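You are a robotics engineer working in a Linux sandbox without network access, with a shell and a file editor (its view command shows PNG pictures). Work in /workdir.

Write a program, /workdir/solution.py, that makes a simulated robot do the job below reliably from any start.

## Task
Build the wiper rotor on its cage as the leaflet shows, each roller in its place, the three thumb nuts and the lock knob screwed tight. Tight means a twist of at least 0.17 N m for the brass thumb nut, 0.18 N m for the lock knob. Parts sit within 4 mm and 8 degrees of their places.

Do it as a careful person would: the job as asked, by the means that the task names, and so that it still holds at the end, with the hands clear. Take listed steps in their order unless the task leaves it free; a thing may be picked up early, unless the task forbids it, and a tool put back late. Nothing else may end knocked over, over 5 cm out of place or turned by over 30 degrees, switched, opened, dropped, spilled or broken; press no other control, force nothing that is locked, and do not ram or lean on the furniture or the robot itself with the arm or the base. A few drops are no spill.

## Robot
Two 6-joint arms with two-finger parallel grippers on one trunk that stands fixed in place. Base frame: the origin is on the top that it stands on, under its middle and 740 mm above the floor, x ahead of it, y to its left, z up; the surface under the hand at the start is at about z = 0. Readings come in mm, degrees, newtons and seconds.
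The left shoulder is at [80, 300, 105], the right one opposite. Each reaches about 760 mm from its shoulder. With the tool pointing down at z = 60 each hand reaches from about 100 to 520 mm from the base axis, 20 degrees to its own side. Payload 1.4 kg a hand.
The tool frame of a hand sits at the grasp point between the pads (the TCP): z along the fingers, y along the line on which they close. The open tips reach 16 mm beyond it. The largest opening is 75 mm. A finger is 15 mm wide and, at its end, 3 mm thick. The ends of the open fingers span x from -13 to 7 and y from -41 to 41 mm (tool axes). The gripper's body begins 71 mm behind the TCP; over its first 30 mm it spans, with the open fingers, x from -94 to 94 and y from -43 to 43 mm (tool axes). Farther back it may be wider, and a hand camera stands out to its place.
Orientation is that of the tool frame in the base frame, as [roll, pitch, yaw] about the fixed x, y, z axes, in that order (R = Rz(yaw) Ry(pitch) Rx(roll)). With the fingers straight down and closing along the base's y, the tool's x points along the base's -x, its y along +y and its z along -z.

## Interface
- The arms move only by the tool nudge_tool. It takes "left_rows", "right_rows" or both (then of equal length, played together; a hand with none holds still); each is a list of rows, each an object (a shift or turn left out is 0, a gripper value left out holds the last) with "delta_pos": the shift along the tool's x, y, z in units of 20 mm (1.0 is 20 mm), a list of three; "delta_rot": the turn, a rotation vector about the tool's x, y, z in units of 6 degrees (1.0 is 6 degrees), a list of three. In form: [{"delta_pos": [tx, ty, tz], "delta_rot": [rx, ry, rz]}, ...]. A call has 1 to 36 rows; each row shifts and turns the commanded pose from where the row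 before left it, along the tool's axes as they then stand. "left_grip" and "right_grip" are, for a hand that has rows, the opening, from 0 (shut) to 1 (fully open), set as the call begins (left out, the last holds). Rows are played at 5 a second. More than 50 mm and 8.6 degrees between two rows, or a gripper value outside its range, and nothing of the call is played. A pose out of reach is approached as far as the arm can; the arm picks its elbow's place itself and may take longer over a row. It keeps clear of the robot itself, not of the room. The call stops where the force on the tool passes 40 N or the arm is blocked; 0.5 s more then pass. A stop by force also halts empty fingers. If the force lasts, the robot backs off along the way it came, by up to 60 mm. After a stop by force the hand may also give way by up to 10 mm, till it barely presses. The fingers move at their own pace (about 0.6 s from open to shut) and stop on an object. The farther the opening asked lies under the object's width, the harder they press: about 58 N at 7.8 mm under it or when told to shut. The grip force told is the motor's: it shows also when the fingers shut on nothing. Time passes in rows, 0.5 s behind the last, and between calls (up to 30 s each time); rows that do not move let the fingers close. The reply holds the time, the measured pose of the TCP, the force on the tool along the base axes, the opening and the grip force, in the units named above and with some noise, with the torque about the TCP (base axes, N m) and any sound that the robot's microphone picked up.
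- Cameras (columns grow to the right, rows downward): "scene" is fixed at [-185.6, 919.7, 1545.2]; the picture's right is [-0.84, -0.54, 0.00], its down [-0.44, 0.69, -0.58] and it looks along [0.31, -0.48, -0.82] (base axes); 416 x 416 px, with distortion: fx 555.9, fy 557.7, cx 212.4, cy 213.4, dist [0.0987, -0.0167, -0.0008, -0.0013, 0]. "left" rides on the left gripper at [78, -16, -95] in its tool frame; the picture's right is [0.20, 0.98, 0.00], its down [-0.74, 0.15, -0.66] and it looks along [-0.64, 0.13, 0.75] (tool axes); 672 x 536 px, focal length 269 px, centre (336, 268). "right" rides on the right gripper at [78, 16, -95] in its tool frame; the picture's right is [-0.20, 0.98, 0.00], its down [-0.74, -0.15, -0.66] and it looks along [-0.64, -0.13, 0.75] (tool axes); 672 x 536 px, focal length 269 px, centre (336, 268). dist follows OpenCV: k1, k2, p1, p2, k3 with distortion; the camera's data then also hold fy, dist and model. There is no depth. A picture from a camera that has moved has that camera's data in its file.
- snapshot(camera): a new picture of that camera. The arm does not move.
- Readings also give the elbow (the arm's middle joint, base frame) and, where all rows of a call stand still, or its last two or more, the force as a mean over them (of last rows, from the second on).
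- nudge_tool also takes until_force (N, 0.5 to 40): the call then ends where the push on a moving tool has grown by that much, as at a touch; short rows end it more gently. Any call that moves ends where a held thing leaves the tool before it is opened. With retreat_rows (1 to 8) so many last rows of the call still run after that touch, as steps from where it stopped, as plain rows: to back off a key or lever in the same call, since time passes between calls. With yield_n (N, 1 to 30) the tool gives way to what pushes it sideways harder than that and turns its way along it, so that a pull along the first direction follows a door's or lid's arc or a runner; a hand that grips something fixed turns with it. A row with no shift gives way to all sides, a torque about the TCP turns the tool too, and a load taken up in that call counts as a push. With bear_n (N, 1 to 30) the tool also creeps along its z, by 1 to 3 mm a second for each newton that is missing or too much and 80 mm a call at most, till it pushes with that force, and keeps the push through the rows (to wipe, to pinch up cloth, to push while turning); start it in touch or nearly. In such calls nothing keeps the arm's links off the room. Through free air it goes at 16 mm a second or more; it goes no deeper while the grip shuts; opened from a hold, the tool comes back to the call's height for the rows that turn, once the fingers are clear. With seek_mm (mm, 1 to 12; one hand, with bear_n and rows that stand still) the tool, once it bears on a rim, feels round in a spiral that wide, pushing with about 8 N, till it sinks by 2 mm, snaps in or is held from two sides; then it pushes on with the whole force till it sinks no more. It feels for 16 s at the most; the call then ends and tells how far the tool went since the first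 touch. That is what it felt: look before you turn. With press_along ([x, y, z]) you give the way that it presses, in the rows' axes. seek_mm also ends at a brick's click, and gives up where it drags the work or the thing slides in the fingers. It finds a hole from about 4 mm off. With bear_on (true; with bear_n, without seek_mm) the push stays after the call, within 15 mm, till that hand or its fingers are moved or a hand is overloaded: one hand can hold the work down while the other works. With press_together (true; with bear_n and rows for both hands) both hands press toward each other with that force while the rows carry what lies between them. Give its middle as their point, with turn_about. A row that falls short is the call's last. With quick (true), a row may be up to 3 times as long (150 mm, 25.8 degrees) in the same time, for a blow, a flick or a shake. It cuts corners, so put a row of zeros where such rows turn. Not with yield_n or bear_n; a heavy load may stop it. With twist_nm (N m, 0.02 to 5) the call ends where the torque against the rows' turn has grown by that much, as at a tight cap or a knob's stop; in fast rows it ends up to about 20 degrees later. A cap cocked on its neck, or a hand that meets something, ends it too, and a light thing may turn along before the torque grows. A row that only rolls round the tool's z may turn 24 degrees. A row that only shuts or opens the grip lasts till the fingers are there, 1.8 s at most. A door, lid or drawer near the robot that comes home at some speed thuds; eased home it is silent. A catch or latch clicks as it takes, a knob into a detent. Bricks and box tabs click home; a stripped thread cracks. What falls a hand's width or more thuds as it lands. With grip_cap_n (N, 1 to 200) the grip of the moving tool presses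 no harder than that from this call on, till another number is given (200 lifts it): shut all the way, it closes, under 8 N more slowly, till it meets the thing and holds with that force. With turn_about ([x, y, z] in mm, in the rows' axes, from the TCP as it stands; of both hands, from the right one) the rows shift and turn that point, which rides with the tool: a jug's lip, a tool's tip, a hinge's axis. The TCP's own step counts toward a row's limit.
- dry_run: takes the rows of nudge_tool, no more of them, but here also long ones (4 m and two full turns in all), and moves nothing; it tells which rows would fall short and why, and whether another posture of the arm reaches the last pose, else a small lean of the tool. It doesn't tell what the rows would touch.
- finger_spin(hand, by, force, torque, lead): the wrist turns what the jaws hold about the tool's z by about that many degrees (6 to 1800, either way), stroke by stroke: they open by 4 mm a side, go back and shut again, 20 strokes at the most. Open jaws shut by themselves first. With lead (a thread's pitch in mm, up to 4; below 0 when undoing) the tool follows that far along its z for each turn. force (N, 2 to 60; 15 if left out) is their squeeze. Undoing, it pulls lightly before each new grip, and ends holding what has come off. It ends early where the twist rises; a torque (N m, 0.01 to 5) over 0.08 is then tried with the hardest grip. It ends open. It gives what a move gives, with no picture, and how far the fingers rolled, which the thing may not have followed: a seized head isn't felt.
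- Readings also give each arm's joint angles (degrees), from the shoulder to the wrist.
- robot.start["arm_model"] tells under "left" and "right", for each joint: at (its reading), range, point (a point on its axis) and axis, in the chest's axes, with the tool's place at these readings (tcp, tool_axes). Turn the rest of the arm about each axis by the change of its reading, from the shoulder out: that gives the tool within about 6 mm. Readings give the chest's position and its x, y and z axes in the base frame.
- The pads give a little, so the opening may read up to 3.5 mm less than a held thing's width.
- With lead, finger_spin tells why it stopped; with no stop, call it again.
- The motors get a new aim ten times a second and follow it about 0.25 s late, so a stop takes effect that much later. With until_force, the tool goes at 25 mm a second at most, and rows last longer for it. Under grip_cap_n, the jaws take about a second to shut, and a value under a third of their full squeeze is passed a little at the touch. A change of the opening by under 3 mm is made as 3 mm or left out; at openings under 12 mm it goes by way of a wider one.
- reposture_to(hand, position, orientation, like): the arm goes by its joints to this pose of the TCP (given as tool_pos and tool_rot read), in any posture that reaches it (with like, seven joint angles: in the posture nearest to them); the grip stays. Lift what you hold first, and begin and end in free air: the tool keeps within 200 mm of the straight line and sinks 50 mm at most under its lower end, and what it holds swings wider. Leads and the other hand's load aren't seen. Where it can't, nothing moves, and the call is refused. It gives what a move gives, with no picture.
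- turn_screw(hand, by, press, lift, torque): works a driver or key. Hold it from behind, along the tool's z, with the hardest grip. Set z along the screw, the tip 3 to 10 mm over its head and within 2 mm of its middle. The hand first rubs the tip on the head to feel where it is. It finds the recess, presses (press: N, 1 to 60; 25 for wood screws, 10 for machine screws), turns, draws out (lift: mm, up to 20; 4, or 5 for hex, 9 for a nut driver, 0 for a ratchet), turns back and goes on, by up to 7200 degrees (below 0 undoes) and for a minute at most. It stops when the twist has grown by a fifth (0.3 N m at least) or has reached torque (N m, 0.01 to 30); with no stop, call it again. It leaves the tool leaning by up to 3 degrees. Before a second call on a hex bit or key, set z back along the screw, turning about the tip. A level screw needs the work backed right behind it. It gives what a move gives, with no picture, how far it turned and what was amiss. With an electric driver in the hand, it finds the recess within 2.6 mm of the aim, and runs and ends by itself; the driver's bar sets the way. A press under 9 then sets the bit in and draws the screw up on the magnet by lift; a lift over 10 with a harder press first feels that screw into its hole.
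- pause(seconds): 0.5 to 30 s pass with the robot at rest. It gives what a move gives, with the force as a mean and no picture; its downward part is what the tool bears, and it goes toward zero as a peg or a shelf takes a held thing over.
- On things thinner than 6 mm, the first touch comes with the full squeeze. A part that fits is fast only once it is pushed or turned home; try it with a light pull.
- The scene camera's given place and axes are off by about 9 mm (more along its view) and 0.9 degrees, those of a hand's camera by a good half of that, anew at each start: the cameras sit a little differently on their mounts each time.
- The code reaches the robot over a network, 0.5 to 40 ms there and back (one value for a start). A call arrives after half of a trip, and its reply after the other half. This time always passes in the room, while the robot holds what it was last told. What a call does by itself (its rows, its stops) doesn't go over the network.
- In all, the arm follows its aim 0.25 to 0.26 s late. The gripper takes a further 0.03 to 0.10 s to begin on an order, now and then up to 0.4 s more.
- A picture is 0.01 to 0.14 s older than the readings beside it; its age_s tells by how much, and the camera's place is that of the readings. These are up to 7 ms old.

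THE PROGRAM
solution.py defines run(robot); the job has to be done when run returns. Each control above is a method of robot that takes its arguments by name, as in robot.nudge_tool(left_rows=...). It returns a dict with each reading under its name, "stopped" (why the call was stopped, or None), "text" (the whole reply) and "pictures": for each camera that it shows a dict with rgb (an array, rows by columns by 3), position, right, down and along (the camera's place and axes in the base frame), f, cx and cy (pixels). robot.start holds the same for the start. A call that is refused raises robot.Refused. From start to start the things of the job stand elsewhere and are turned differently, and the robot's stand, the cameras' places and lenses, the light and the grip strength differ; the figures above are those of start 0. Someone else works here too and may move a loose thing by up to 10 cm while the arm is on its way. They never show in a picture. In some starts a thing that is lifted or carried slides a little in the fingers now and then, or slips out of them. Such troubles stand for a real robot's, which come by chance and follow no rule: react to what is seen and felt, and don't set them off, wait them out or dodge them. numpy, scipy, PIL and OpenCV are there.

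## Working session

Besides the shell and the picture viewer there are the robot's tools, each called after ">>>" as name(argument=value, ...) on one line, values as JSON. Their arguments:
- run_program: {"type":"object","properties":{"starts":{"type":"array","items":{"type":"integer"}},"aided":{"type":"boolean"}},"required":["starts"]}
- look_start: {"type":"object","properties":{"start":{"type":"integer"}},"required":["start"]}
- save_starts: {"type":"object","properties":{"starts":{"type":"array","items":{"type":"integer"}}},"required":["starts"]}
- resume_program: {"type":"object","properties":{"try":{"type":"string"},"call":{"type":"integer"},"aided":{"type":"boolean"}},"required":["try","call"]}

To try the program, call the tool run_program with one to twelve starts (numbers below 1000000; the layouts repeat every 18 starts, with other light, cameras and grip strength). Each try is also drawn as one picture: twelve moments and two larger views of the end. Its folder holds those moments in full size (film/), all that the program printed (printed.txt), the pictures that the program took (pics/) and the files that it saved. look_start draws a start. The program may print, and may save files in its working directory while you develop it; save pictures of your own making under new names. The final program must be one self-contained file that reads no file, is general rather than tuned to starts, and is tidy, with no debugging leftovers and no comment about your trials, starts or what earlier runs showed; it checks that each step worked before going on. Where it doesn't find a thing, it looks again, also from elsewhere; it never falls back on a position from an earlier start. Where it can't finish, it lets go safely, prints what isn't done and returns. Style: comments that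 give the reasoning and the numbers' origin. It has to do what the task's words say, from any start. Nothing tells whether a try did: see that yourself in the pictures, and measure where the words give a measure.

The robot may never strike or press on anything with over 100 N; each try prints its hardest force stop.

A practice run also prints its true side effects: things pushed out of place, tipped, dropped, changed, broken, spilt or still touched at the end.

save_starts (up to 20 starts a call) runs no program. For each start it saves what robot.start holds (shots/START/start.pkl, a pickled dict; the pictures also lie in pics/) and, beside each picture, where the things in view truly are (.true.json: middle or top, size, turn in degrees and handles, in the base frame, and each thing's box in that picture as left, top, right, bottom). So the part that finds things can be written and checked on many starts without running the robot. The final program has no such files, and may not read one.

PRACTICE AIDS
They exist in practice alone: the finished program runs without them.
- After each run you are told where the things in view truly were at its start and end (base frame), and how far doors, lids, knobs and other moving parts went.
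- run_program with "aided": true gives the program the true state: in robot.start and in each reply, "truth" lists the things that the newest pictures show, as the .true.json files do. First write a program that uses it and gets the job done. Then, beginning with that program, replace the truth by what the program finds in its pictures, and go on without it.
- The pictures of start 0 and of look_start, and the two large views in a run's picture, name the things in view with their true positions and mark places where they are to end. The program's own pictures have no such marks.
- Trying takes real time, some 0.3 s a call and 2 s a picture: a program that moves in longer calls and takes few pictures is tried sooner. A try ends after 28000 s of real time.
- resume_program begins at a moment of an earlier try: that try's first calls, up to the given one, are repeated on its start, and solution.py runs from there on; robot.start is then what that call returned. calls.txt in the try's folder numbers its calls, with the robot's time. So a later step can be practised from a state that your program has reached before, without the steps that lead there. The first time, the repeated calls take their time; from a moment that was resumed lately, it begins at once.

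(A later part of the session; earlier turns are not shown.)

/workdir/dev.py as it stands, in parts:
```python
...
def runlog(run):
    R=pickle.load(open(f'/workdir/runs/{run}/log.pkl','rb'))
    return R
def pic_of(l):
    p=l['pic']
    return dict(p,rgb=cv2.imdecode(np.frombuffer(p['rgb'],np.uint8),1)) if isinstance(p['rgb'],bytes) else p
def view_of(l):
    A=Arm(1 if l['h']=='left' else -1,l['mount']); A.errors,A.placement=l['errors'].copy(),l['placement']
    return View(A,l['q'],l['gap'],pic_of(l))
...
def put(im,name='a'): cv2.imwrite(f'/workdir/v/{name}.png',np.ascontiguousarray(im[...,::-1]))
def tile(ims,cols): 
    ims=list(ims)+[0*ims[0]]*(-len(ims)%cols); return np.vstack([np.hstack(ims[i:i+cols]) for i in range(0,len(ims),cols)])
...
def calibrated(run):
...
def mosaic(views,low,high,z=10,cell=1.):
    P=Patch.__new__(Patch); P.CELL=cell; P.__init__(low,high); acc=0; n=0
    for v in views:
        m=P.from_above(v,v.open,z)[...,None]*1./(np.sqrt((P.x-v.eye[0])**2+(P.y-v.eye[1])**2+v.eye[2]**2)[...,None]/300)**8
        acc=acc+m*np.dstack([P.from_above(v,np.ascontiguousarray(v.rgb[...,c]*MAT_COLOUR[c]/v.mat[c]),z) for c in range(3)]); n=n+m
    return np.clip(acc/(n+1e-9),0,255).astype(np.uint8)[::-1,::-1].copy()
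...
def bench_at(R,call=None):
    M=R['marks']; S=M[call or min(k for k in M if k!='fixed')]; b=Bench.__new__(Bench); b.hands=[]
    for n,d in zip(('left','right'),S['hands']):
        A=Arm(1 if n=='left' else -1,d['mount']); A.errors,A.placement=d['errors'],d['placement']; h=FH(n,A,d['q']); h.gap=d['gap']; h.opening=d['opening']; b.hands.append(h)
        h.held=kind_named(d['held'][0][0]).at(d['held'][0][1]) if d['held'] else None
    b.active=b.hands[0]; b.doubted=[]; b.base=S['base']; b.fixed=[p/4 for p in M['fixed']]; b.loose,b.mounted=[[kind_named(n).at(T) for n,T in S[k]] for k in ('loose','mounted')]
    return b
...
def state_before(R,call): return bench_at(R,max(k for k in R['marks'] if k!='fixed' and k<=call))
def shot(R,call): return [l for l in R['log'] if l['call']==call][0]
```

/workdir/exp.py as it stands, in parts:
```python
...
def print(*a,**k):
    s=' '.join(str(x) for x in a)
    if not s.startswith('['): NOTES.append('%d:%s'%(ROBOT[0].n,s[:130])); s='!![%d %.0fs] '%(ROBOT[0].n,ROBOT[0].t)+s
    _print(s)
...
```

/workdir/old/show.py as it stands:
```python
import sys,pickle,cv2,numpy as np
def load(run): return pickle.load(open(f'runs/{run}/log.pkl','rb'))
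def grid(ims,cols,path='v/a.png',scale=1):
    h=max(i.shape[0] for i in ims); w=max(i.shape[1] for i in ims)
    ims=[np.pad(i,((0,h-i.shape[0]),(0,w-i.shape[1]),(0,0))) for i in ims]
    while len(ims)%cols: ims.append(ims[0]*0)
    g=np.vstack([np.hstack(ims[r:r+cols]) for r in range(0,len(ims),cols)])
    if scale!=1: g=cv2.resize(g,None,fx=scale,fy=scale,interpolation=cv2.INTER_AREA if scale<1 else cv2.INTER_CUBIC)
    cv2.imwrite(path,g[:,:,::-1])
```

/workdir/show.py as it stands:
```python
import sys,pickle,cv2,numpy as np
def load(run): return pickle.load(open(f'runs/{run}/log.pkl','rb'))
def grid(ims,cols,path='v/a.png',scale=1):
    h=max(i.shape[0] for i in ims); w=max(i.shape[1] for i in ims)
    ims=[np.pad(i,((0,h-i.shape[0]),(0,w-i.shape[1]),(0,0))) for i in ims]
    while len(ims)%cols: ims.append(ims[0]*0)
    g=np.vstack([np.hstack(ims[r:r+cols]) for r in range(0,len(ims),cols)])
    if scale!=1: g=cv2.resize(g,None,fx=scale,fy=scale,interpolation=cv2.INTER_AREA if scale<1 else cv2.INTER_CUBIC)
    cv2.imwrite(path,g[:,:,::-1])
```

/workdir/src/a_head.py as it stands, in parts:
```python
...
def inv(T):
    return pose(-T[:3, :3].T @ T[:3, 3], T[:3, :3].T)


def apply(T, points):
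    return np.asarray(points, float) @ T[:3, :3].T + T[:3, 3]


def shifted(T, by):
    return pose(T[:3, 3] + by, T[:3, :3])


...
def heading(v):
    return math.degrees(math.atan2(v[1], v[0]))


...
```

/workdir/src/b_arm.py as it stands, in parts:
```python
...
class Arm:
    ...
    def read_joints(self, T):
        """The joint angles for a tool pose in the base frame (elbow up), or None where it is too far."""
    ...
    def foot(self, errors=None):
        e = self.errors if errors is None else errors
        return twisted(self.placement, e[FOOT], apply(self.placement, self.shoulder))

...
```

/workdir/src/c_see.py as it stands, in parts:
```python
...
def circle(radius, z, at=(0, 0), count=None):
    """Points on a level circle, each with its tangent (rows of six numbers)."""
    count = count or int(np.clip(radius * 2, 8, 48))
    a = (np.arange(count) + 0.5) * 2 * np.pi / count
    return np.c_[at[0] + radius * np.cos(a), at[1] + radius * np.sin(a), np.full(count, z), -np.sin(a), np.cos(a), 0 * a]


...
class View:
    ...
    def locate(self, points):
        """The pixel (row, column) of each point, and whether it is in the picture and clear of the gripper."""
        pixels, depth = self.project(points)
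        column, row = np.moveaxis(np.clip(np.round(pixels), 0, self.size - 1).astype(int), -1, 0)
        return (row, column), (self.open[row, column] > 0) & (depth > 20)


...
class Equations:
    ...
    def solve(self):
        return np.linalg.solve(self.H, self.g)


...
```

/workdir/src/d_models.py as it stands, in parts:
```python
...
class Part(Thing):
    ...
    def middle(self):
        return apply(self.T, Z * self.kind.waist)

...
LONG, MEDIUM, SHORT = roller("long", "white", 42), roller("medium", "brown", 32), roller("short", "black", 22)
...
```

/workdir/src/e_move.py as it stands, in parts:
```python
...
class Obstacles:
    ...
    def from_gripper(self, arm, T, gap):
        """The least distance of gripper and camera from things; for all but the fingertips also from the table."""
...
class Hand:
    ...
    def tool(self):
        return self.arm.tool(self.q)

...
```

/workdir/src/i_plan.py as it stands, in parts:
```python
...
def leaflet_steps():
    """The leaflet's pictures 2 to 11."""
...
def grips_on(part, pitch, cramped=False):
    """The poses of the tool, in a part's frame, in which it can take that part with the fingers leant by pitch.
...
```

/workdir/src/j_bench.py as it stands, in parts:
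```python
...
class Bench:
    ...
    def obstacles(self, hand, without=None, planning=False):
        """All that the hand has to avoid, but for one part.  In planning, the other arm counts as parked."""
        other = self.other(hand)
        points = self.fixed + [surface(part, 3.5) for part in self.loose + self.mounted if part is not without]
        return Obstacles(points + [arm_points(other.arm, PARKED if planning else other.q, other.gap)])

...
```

```bash
cd /workdir; export OMP_NUM_THREADS=1; cat > t1.py <<'E'
from dev import *
R=runlog('021_start26'); ims=[]
for c in (135,192,233,317):
    l=shot(R,c); v=view_of(l); b=state_before(R,c)
    p=min([p for p in b.loose if p.kind is MEDIUM],key=lambda p:np.linalg.norm(p.at-v.tool[:3,3]))
    px,_=v.locate(apply(p.T,circle(7,32)[:,:3])); print(c,v.mat,np.median(v.rgb[px],axis=0),np.median(v.red[px]),np.median(v.blue[px]),np.median(v.light[px]))
    ims.append(pic_of(l)['rgb'])
put(tile(ims,2))
E
python3 t1.py; grep -h -B3 -A1 "thud" runs/02[01]*/printed.txt runs/019*/printed.txt | grep -v seen | cut -c1-170 | head -40
```

```text
135 [64.31 90.03 75.48] [73.5 60.  51.5] 0.17239332 -0.1277492 -0.31945372
192 [62.83 88.23 73.79] [98. 82. 74.] 0.15973258 -0.09277129 -0.022735357
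233 [ 70.24 100.09  82.58] [88.5 60.5 42. ] 0.38054705 -0.33778632 -0.45164442
317 [ 71.27 101.33  83.66] [82.  55.5 36. ] 0.3829193 -0.35744965 -0.54077244
!![407 1105s] SOUND thud
!![407 1107s] Trouble with the drive spider on the rods: the right arm was stopped: stopped in row 6 (right hand): the held thing left the tool; the commanded pose is now
--
!![530 1459s] Gave up: the drive spider on the rods could not be mounted.  Not done: the drive spider on the rods; the thumb nut on the green rod; the thumb nut on the re
--------------------------------------------------------------------------------------------------------------------------------------------------------------------------
362:Trouble with the drive spider on the rods: none is known to be on the table
407:SOUND thud
407:Trouble with the drive spider on the rods: the right arm was stopped: stopped in row 6 (right hand): the held thing left the tool;
--
[130 370s] way left 1.53 30.0 0.0 [248.33 438.95  -0.69] None
[132 376s] pick fit medium roller 0.98 1.0 [ 1.71  0.97  0.11  0.   -0.    0.  ]
[135 383s] shut 18.3 [-0.46 -0.16  0.14] [ 0.09 -0.07  0.02] None
!![137 385s] SOUND thud
!![137 388s] Trouble with the medium roller in layer 2 of the green rod: the left arm was stopped: stopped in row 9 (left hand): the held thing left the tool; the command
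--
[143 410s] way right 2.99 30.0 0.0 [169.44 100.04   1.29] None
[145 419s] pick fit medium roller 0.87 1.0 [ 0.41  0.65 -0.21  0.    0.    0.  ]
[148 426s] shut 17.8 [-0.77 -0.12 -0.  ] [0.43 0.35 0.77] None
!![150 428s] SOUND thud
!![150 432s] Trouble with the medium roller in layer 2 of the green rod: the right arm was stopped: stopped in row 9 (right hand): the held thing left the tool; the comma
--
!![496 1386s] Trouble with the drive spider on the rods: not to be found: drive spider
!![496 1386s] Gave up: the drive spider on the rods could not be mounted.  Not done: the drive spider on the rods; the thumb nut on the green rod; the thumb nut on the re
--------------------------------------------------------------------------------------------------------------------------------------------------------------------------
150:SOUND thud
150:Trouble with the medium roller in layer 2 of the green rod: the right arm was stopped: stopped in row 9 (right hand): the held thi
--
[294 763s] lowest 1.5 0.0 [0.9 1.3 2.1]
!![303 778s] SOUND thud
!![303 781s] Trouble with the drive spider on the rods: the left arm was stopped: stopped in row 11 (left hand): the held thing left the tool; the commanded pose is now t
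--
[291 720s] lowest 1.55 0.0 [1.  0.1 0.9]
!![325 819s] SOUND thud
!![325 824s] Trouble with the drive spider on the rods: the right arm was stopped: stopped in row 20 (right hand): the held thing left the tool; the commanded pose is now
```

View /workdir/v/a.png

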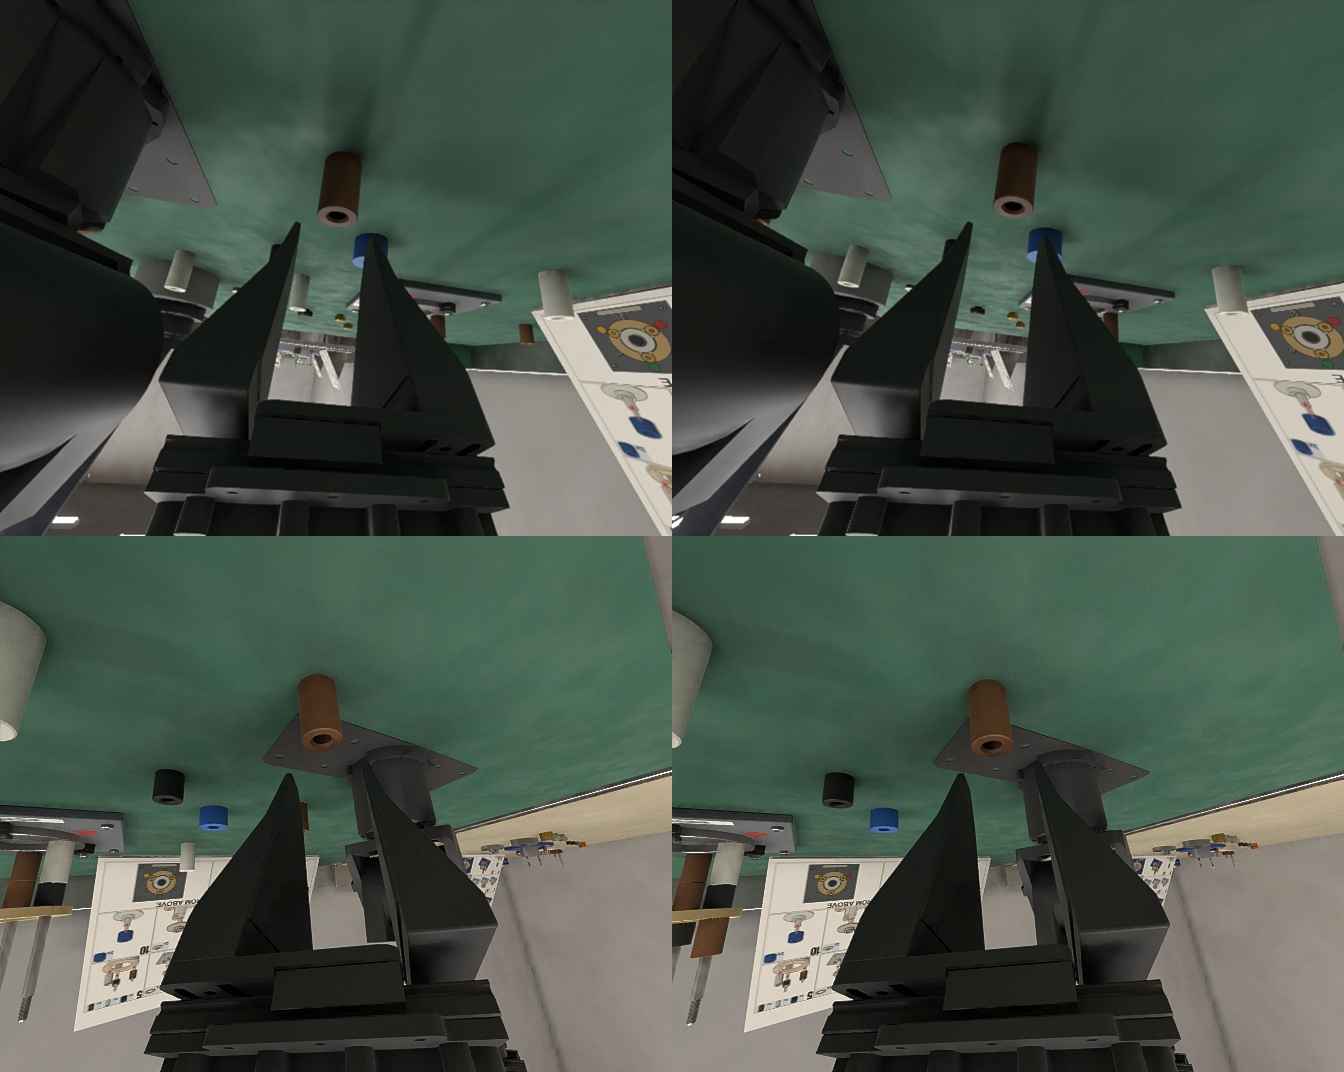

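```bash
cd /workdir; export OMP_NUM_THREADS=1; cat > t1.py <<'E'
from dev import *
R=runlog('021_start21'); b=state_before(R,257); step=leaflet_steps()[10]; print(step.name)
ps=[p for p in b.loose if p.kind is MEDIUM]
for p in ps:
    print(apply(inv(b.base),p.middle),p.tilt,heading((inv(b.base)@p.T)[:3,2]))
    h=b.hands[0]; ob=b.obstacles(h,p,planning=True)
    for pitch in range(-40,46,10):
        for g in grips_on(p,pitch):
            T=p.T@g; q=h.arm.solve(T); q2=h.arm.solve(shifted(T,Z*35)); q0=h.arm.read_joints(inv(h.arm.foot())@T)
            print(pitch,None if q0 is None else q0.round(),q is not None,q2 is not None,round(ob.from_gripper(h.arm,T,33),1))
A,V=calibrated('021_start21')
im=mosaic(V['left']+V['right'],apply(b.base,[0,-700,0]).clip(-900,900)*0+[-450,-700,0],[450,700,0],0,1.2)
P=np.vstack(b.fixed)
for x,y,z in P[::5]:
    cv2.circle(im,(int((700-y)/1.2),int((450-x)/1.2)),1,(255,0,255) if z>30 else (255,255,0),-1)
for p in ps: cv2.circle(im,(int((700-p.middle[1])/1.2),int((450-p.middle[0])/1.2)),14,(255,0,0),2)
put(im)
E
python3 t1.py
```

```text
the medium roller in layer 4 of the red rod
[562.93 425.35  15.98] 0.0003115115736229473 -106.88519244981875
-40 None False False 12.5
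-40 None False False 12.5
-40 None False False 12.5
-40 None False False 12.5
-40 None False False 12.0
-40 None False False 6.7
-40 None False False 2.1
-40 None False False -13.9
-40 [-32.  64.  48.  71.  50.  87.] True True -13.8
-40 [-32.  49.  76.  44.  52. 107.] True True -14.0
-40 [-30.  39.  95.  24.  57. 127.] False False -13.9
-40 [-27.  33. 108.   8.  65. 146.] False False -12.0
-40 [-22.  29. 115.  -1.  76. 163.] False False -11.1
-40 [-17.  28. 118.  -5.  89. 179.] False False -10.1
-40 [ -11.   29.  116.   -2.  102. -165.] False False -13.3
-40 [  -7.   32.  109.    6.  114. -148.] False False -12.8
-40 [  -3.   38.   97.   21.  123. -130.] False False -13.8
-40 [  -1.   48.   80.   41.  128. -110.] True True -14.0
-40 [ -1.  61.  53.  66. 130. -90.] True True -9.9
-40 None False False 2.2
-40 None False False 2.4
-40 None False False 6.0
-40 None False False 10.6
-40 None False False 12.5
-30 None False False -0.3
-30 None False False 2.6
-30 None False False 6.6
-30 None False False 11.9
-30 None False False 11.8
-30 None False False 6.9
-30 None False False -0.4
-30 None False False -13.3
-30 [-30.  62.  46.  72.  60.  90.] True True -13.8
-30 [-29.  49.  71.  52.  62. 108.] True True -13.8
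-30 [-28.  40.  87.  37.  65. 126.] False False -13.8
-30 [-25.  34.  98.  25.  72. 144.] False False -13.7
-30 [-21.  30. 105.  18.  80. 162.] False False -12.9
-30 [-17.  29. 107.  15.  89. 179.] False False -13.8
-30 [ -12.   30.  105.   17.   99. -164.] False False -13.7
-30 [  -8.   34.   99.   24.  108. -147.] False False -13.9
-30 [  -5.   39.   89.   35.  114. -129.] False False -13.9
-30 [  -4.   48.   73.   50.  118. -111.] True True -13.6
-30 [ -3.  60.  51.  69. 120. -93.] True True -9.9
-30 None False False -2.2
-30 None False False -5.5
-30 None False False -6.8
-30 None False False -6.5
-30 None False False -3.0
-20 None False False -12.7
-20 None False False -13.7
-20 None False False -8.2
-20 None False False -3.6
-20 None False False 7.1
-20 None False False 1.3
-20 None False False -3.9
-20 None False False -13.5
-20 [-27.  62.  42.  76.  70.  93.] True False -13.9
-20 [-27.  51.  63.  60.  71. 110.] True True -13.9
-20 [-25.  43.  77.  49.  74. 127.] False False -13.9
-20 [-23.  38.  86.  41.  78. 144.] False False -13.3
-20 [-20.  34.  92.  36.  84. 161.] False False -13.6
-20 [-17.  33.  94.  34.  90. 179.] False False -13.9
-20 [ -13.   34.   92.   35.   96. -164.] False False -13.5
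-20 [ -10.   37.   87.   40.  101. -146.] False False -13.8
-20 [  -8.   42.   78.   48.  106. -129.] False False -13.9
-20 [  -6.   49.   66.   59.  109. -112.] True True -13.8
-20 [ -5.  60.  46.  73. 110. -95.] True True -9.9
-20 None False False -2.6
-20 None False False -10.9
-20 None False False -13.9
-20 None False False -11.2
-20 None False False -11.3
-10 None False False 1.0
-10 None False False -3.3
-10 None False False -11.4
-10 None False False -13.8
-10 None False False -1.6
-10 None False False -0.8
-10 None False False -3.9
-10 None False False -13.9
-10 [-24.  63.  36.  80.  80.  96.] True False -13.9
-10 [-24.  54.  54.  70.  81. 112.] True True -13.9
-10 [-23.  48.  65.  62.  82. 128.] False False -13.7
-10 [-21.  44.  72.  57.  84. 145.] False False -13.9
-10 [-19.  41.  76.  54.  87. 162.] False False -13.4
-10 [-17.  40.  78.  53.  90. 179.] False False -14.0
-10 [ -14.   41.   77.   54.   93. -164.] False False -14.0
-10 [ -12.   43.   73.   56.   96. -147.] False False -13.8
-10 [ -10.   47.   66.   61.   98. -130.] False False -13.9
-10 [  -9.   53.   56.   68.   99. -114.] True True -13.9
-10 [ -8.  61.  40.  78. 100. -98.] True False -9.9
-10 None False False -7.7
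-10 None False False -14.8
-10 None False False -7.3
-10 None False False -2.7
-10 None False False 4.1
0 None False False 13.7
0 None False False 6.7
0 None False False 3.0
0 None False False -7.5
0 None False False -9.5
0 None False False -3.4
0 None False False -3.9
0 None False False -12.0
0 [-21.  68.  24.  88.  90.  99.] False False -12.0
0 [-21.  61.  39.  81.  90. 115.] True False -12.0
0 [-20.  56.  47.  77.  90. 130.] False False -12.0
0 [-19.  53.  52.  75.  90. 146.] False False -12.0
0 [-18.  52.  55.  74.  90. 162.] False False -12.0
0 [-16.  51.  56.  73.  90. 179.] False False -12.0
0 [ -15.   52.   56.   74.   90. -165.] False False -12.0
0 [ -14.   53.   53.   75.   90. -149.] False False -12.0
0 [ -13.   56.   48.   77.   90. -133.] False False -12.0
0 [ -12.   60.   41.   81.   90. -117.] False False -12.0
0 [ -12.   66.   28.   87.   90. -101.] False False -9.9
0 None False False -11.0
0 None False False -8.5
0 None False False -0.7
0 None False False 6.8
0 None False False 10.6
10 None False False 5.6
10 None False False 4.5
10 None False False -2.9
10 None False False -6.7
10 None False False -15.0
10 None False False -7.0
10 None False False -3.9
10 None False False -11.9
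10 None False False -13.9
10 None False False -13.7
10 None False False -14.0
10 None False False -13.9
10 None False False -13.1
10 None False False -14.0
10 None False False -13.8
10 None False False -14.0
10 None False False -13.7
10 None False False -12.7
10 None False False -9.9
10 None False False -13.1
10 None False False -7.2
10 None False False -5.9
10 None False False -3.2
10 None False False 2.2
20 [-17.  52.  55.  55.  85. -16.] True True -3.3
20 [-16.  51.  56.  54.  90.  -1.] True True -8.4
20 [-16.  52.  55.  55.  95.  14.] True True -12.3
20 [-15.  53.  53.  58. 100.  28.] True True -11.9
20 [-15.  56.  48.  63. 104.  44.] True True -12.1
20 [-15.  60.  40.  71. 108.  59.] True False -9.7
20 [-14.  67.  26.  83. 110.  75.] False False -3.9
20 None False False -11.7
20 None False False -13.7
20 None False False -13.5
20 None False False -13.6
20 None False False -13.8
20 None False False -14.0
20 None False False -13.9
20 None False False -13.9
20 None False False -13.8
20 None False False -13.5
20 None False False -13.2
20 None False False -9.9
20 None False False -13.8
20 [-18.  69.  21.  86.  71. -77.] False False -11.5
20 [-18.  60.  38.  73.  73. -61.] True False -11.5
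20 [-18.  56.  47.  64.  76. -46.] True True -11.2
20 [-17.  53.  52.  59.  80. -31.] True True -7.7
30 [-18.  41.  76.  35.  81. -16.] True True -11.6
30 [-16.  40.  78.  33.  90.  -1.] True True -14.0
30 [-15.  41.  77.  34.  98.  13.] True True -13.3
30 [-14.  43.  73.  39. 105.  28.] True True -14.0
30 [-12.  46.  66.  47. 112.  44.] True True -13.1
30 [-11.  52.  56.  59. 117.  60.] True True -12.7
30 [-11.  61.  39.  75. 120.  78.] True False -9.7
30 None False False -9.3
30 None False False -11.2
30 None False False -12.0
30 None False False -10.6
30 None False False -6.6
30 None False False 0.2
30 None False False -7.0
30 None False False -9.8
30 None False False -11.7
30 None False False -11.8
30 None False False -9.6
30 None False False -11.4
30 None False False -13.3
30 [-22.  63.  35.  78.  61. -80.] True False -13.7
30 [-21.  53.  54.  61.  63. -63.] True True -13.0
30 [-21.  47.  65.  49.  68. -46.] True True -14.0
30 [-19.  43.  72.  40.  74. -31.] True True -13.6
40 [-19.  34.  93.  16.  78. -15.] True True -13.8
40 [-17.  33.  94.  14.  89.  -1.] True True -13.7
40 [-14.  33.  93.  16. 101.  13.] True True -14.0
40 [-12.  36.  88.  22. 111.  27.] True True -13.5
40 [-10.  40.  80.  33. 120.  43.] True True -13.8
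40 [ -8.  47.  67.  49. 126.  61.] True True -13.6
40 [ -8.  58.  46.  71. 130.  80.] True True -9.9
40 None False False -5.7
40 None False False -4.2
40 None False False -2.0
40 None False False 0.7
40 None False False 5.8
40 None False False 9.6
40 None False False 8.3
40 None False False 0.9
40 None False False -2.9
40 None False False -4.2
40 None False False -10.3
40 None False False -15.2
40 None False False -11.9
40 [-25.  61.  41.  75.  51. -83.] True False -13.6
40 [-25.  48.  64.  52.  53. -64.] True True -13.4
40 [-23.  41.  78.  35.  59. -46.] True True -13.9
40 [-22.  36.  87.  23.  68. -29.] True True -13.9
```

View /workdir/v/a.png

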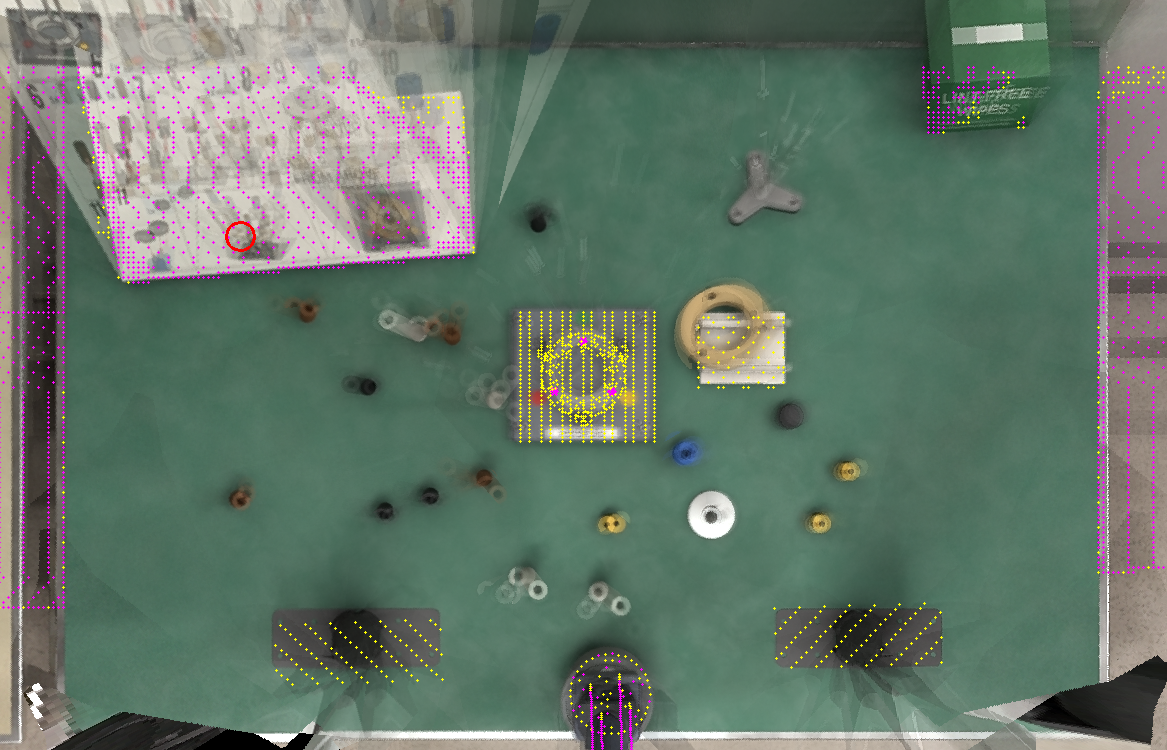

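```bash
cd /workdir; export OMP_NUM_THREADS=1; cat > t1.py <<'E'
from dev import *
R=runlog('021_start21')
for k,m in R['marks'].items():
    if k!='fixed' and k in (130,)+tuple(range(140,200)):
        b=bench_at(R,k); print(k,[(apply(inv(b.base),p.middle).round().tolist(),round(p.tilt)) for p in b.loose if p.kind is MEDIUM])
ims=[]
for l in R['log']:
    if 138<l['call']<150:
        print(l['call'],[(t['centre'],t['tilt']) for t in l['truth'] if 'medium' in t['name']]); ims.append(pic_of(l)['rgb'])
put(tile(ims[-4:],2),'b')
E
python3 t1.py
```

```text
130 [([433.0, 174.0, 17.0], 0), ([466.0, 347.0, 15.0], 0), ([248.0, 439.0, 15.0], 0)]
165 [([466.0, 347.0, 15.0], 0), ([563.0, 425.0, 16.0], 0)]
185 [([466.0, 347.0, 15.0], 0), ([563.0, 425.0, 16.0], 0)]
139 [([419.0, 186.0, 16.0], 0), ([491.0, 326.0, 9.0], 90), ([446.0, 358.0, 16.0], 0), ([415.0, 30.0, 34.0], 0)]
141 [([419.0, 186.0, 16.0], 0), ([491.0, 326.0, 9.0], 90), ([446.0, 358.0, 16.0], 0), ([415.0, 30.0, 34.0], 0)]
144 [([419.0, 186.0, 16.0], 0), ([491.0, 326.0, 9.0], 90), ([446.0, 358.0, 16.0], 0), ([415.0, 30.0, 34.0], 0)]
146 [([419.0, 186.0, 16.0], 0), ([491.0, 326.0, 9.0], 90), ([446.0, 358.0, 16.0], 0), ([415.0, 30.0, 34.0], 0)]
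149 [([419.0, 186.0, 16.0], 0), ([491.0, 326.0, 9.0], 90), ([446.0, 358.0, 16.0], 0), ([415.0, 30.0, 34.0], 0)]
```

View /workdir/v/b.png

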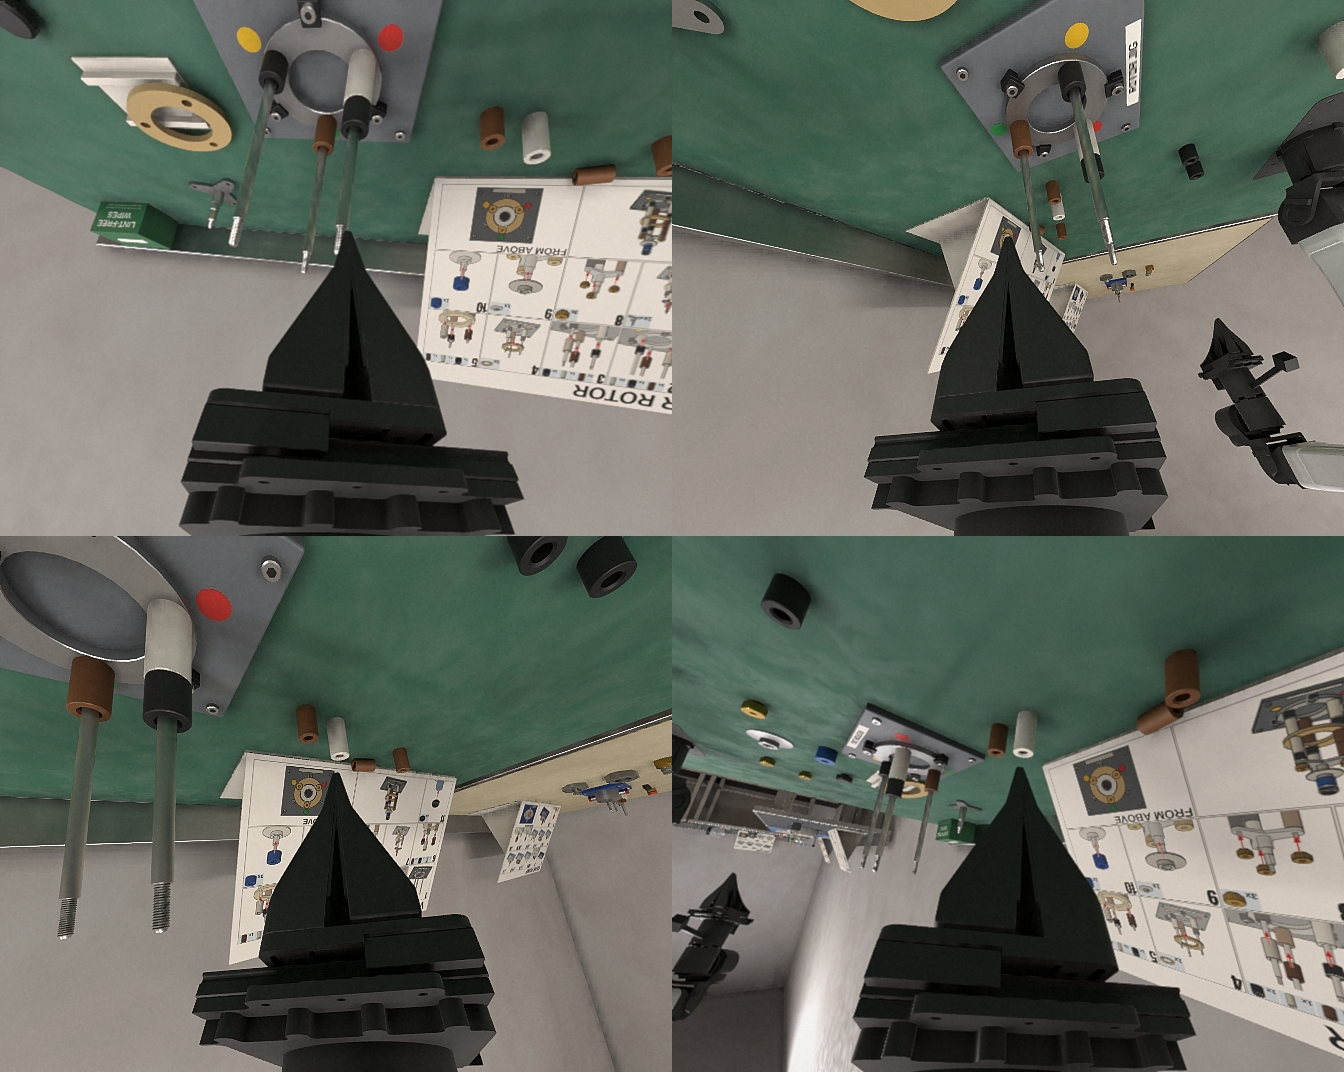

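```bash
cd /workdir; sed -n '226,238p;314,323p' runs/021_start26/calls.txt | tr '\n' ';'; echo; grep -rh "would fall short" runs/*/printed.txt | head -3 | cut -c1-400; export OMP_NUM_THREADS=1; cat > t1.py <<'E'
from dev import *
R=runlog('021_start22')
for l in R['log']:
    if 143<l['call']<170: print(l['call'],[(t['centre'],t['tilt']) for t in l['truth'] if 'medium' in t['name'] and t['tilt']>20])
E
python3 t1.py | head -4; sed -n '/^\[143/,/MARK/p' runs/021_start22/printed.txt | cut -c1-190 | head -24
```

```text
226 644.9 s nudge_tool;227 645.1 s snapshot;228 655.4 s nudge_tool;229 658.8 s nudge_tool;230 659.0 s dry_run;231 667.0 s nudge_tool;232 667.9 s nudge_tool;233 668.1 s snapshot;234 670.5 s nudge_tool;235 672.3 s nudge_tool;236 673.8 s nudge_tool;237 675.1 s nudge_tool;238 684.4 s nudge_tool;314 879.5 s dry_run;315 887.4 s nudge_tool;316 888.3 s nudge_tool;317 888.5 s snapshot;318 891.0 s nudge_tool;319 892.6 s nudge_tool;320 894.2 s nudge_tool;321 895.3 s nudge_tool;322 902.2 s nudge_tool;323 907.7 s nudge_tool;
right hand would fall short: row 35, 36 (row 35: the arm would meet the robot's body; short by 8.0 mm and 1.0 degrees; no clear posture reaches the last pose from here; it does with the tool turned by [5.0, 14.0, -3.0] degrees about the base axes)
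502 ['stopped', 'text', 'left hand would fall short', 'truth', 'pictures']
145 []
152 [([264.0, -53.0, 11.0], 98)]
154 [([264.0, -53.0, 11.0], 98)]
157 [([264.0, -53.0, 11.0], 98)]
[143 410s] way right 2.99 30.0 0.0 [169.44 100.04   1.29] None
[145 419s] pick fit medium roller 0.87 1.0 [ 0.41  0.65 -0.21  0.    0.    0.  ]
[148 426s] shut 17.8 [-0.77 -0.12 -0.  ] [0.43 0.35 0.77] None
!![150 428s] SOUND thud
!![150 432s] Trouble with the medium roller in layer 2 of the green rod: the right arm was stopped: stopped in row 9 (right hand): the held thing left the tool; the commanded pose is now the
[152 436s] seen 0.16 82.36
[154 443s] seen 0.26 112.54
[157 456s] seen 0.17 117.37
[161 466s] way right 1.95 30.0 0.0 [278.18  95.85   0.32] None
[165 492s] pick fit medium roller 0.92 1.0 [ 1.3   1.31  0.01  0.   -0.   -0.  ]
[168 498s] shut 18.5 [-0.75 -1.02 -0.62] [ 0.2  -0.48  0.83] None
[171 505s] gauge 0.8 0.8 [ 0.39 -0.03  0.56  0.86 -0.31  0.  ] [ 0.59  0.41  0.49 -0.09  0.16 -0.09]
[174 511s] lower -12.0 [  0.95   0.28 -12.6    0.11   0.04   0.11] [2.9 2.1 0. ]
[175 513s] lower -12.0 [  1.92   0.7  -11.27   0.13  -0.52  -0.03] [ 0.7  0.2 -0.2]
[176 515s] lowest 3.49 27.78 [0.4 0.4 0.7]
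[180 523s] seen 0.89 -0.07
[180 523s] MARK the long roller in layer 2 of the yellow rod
```

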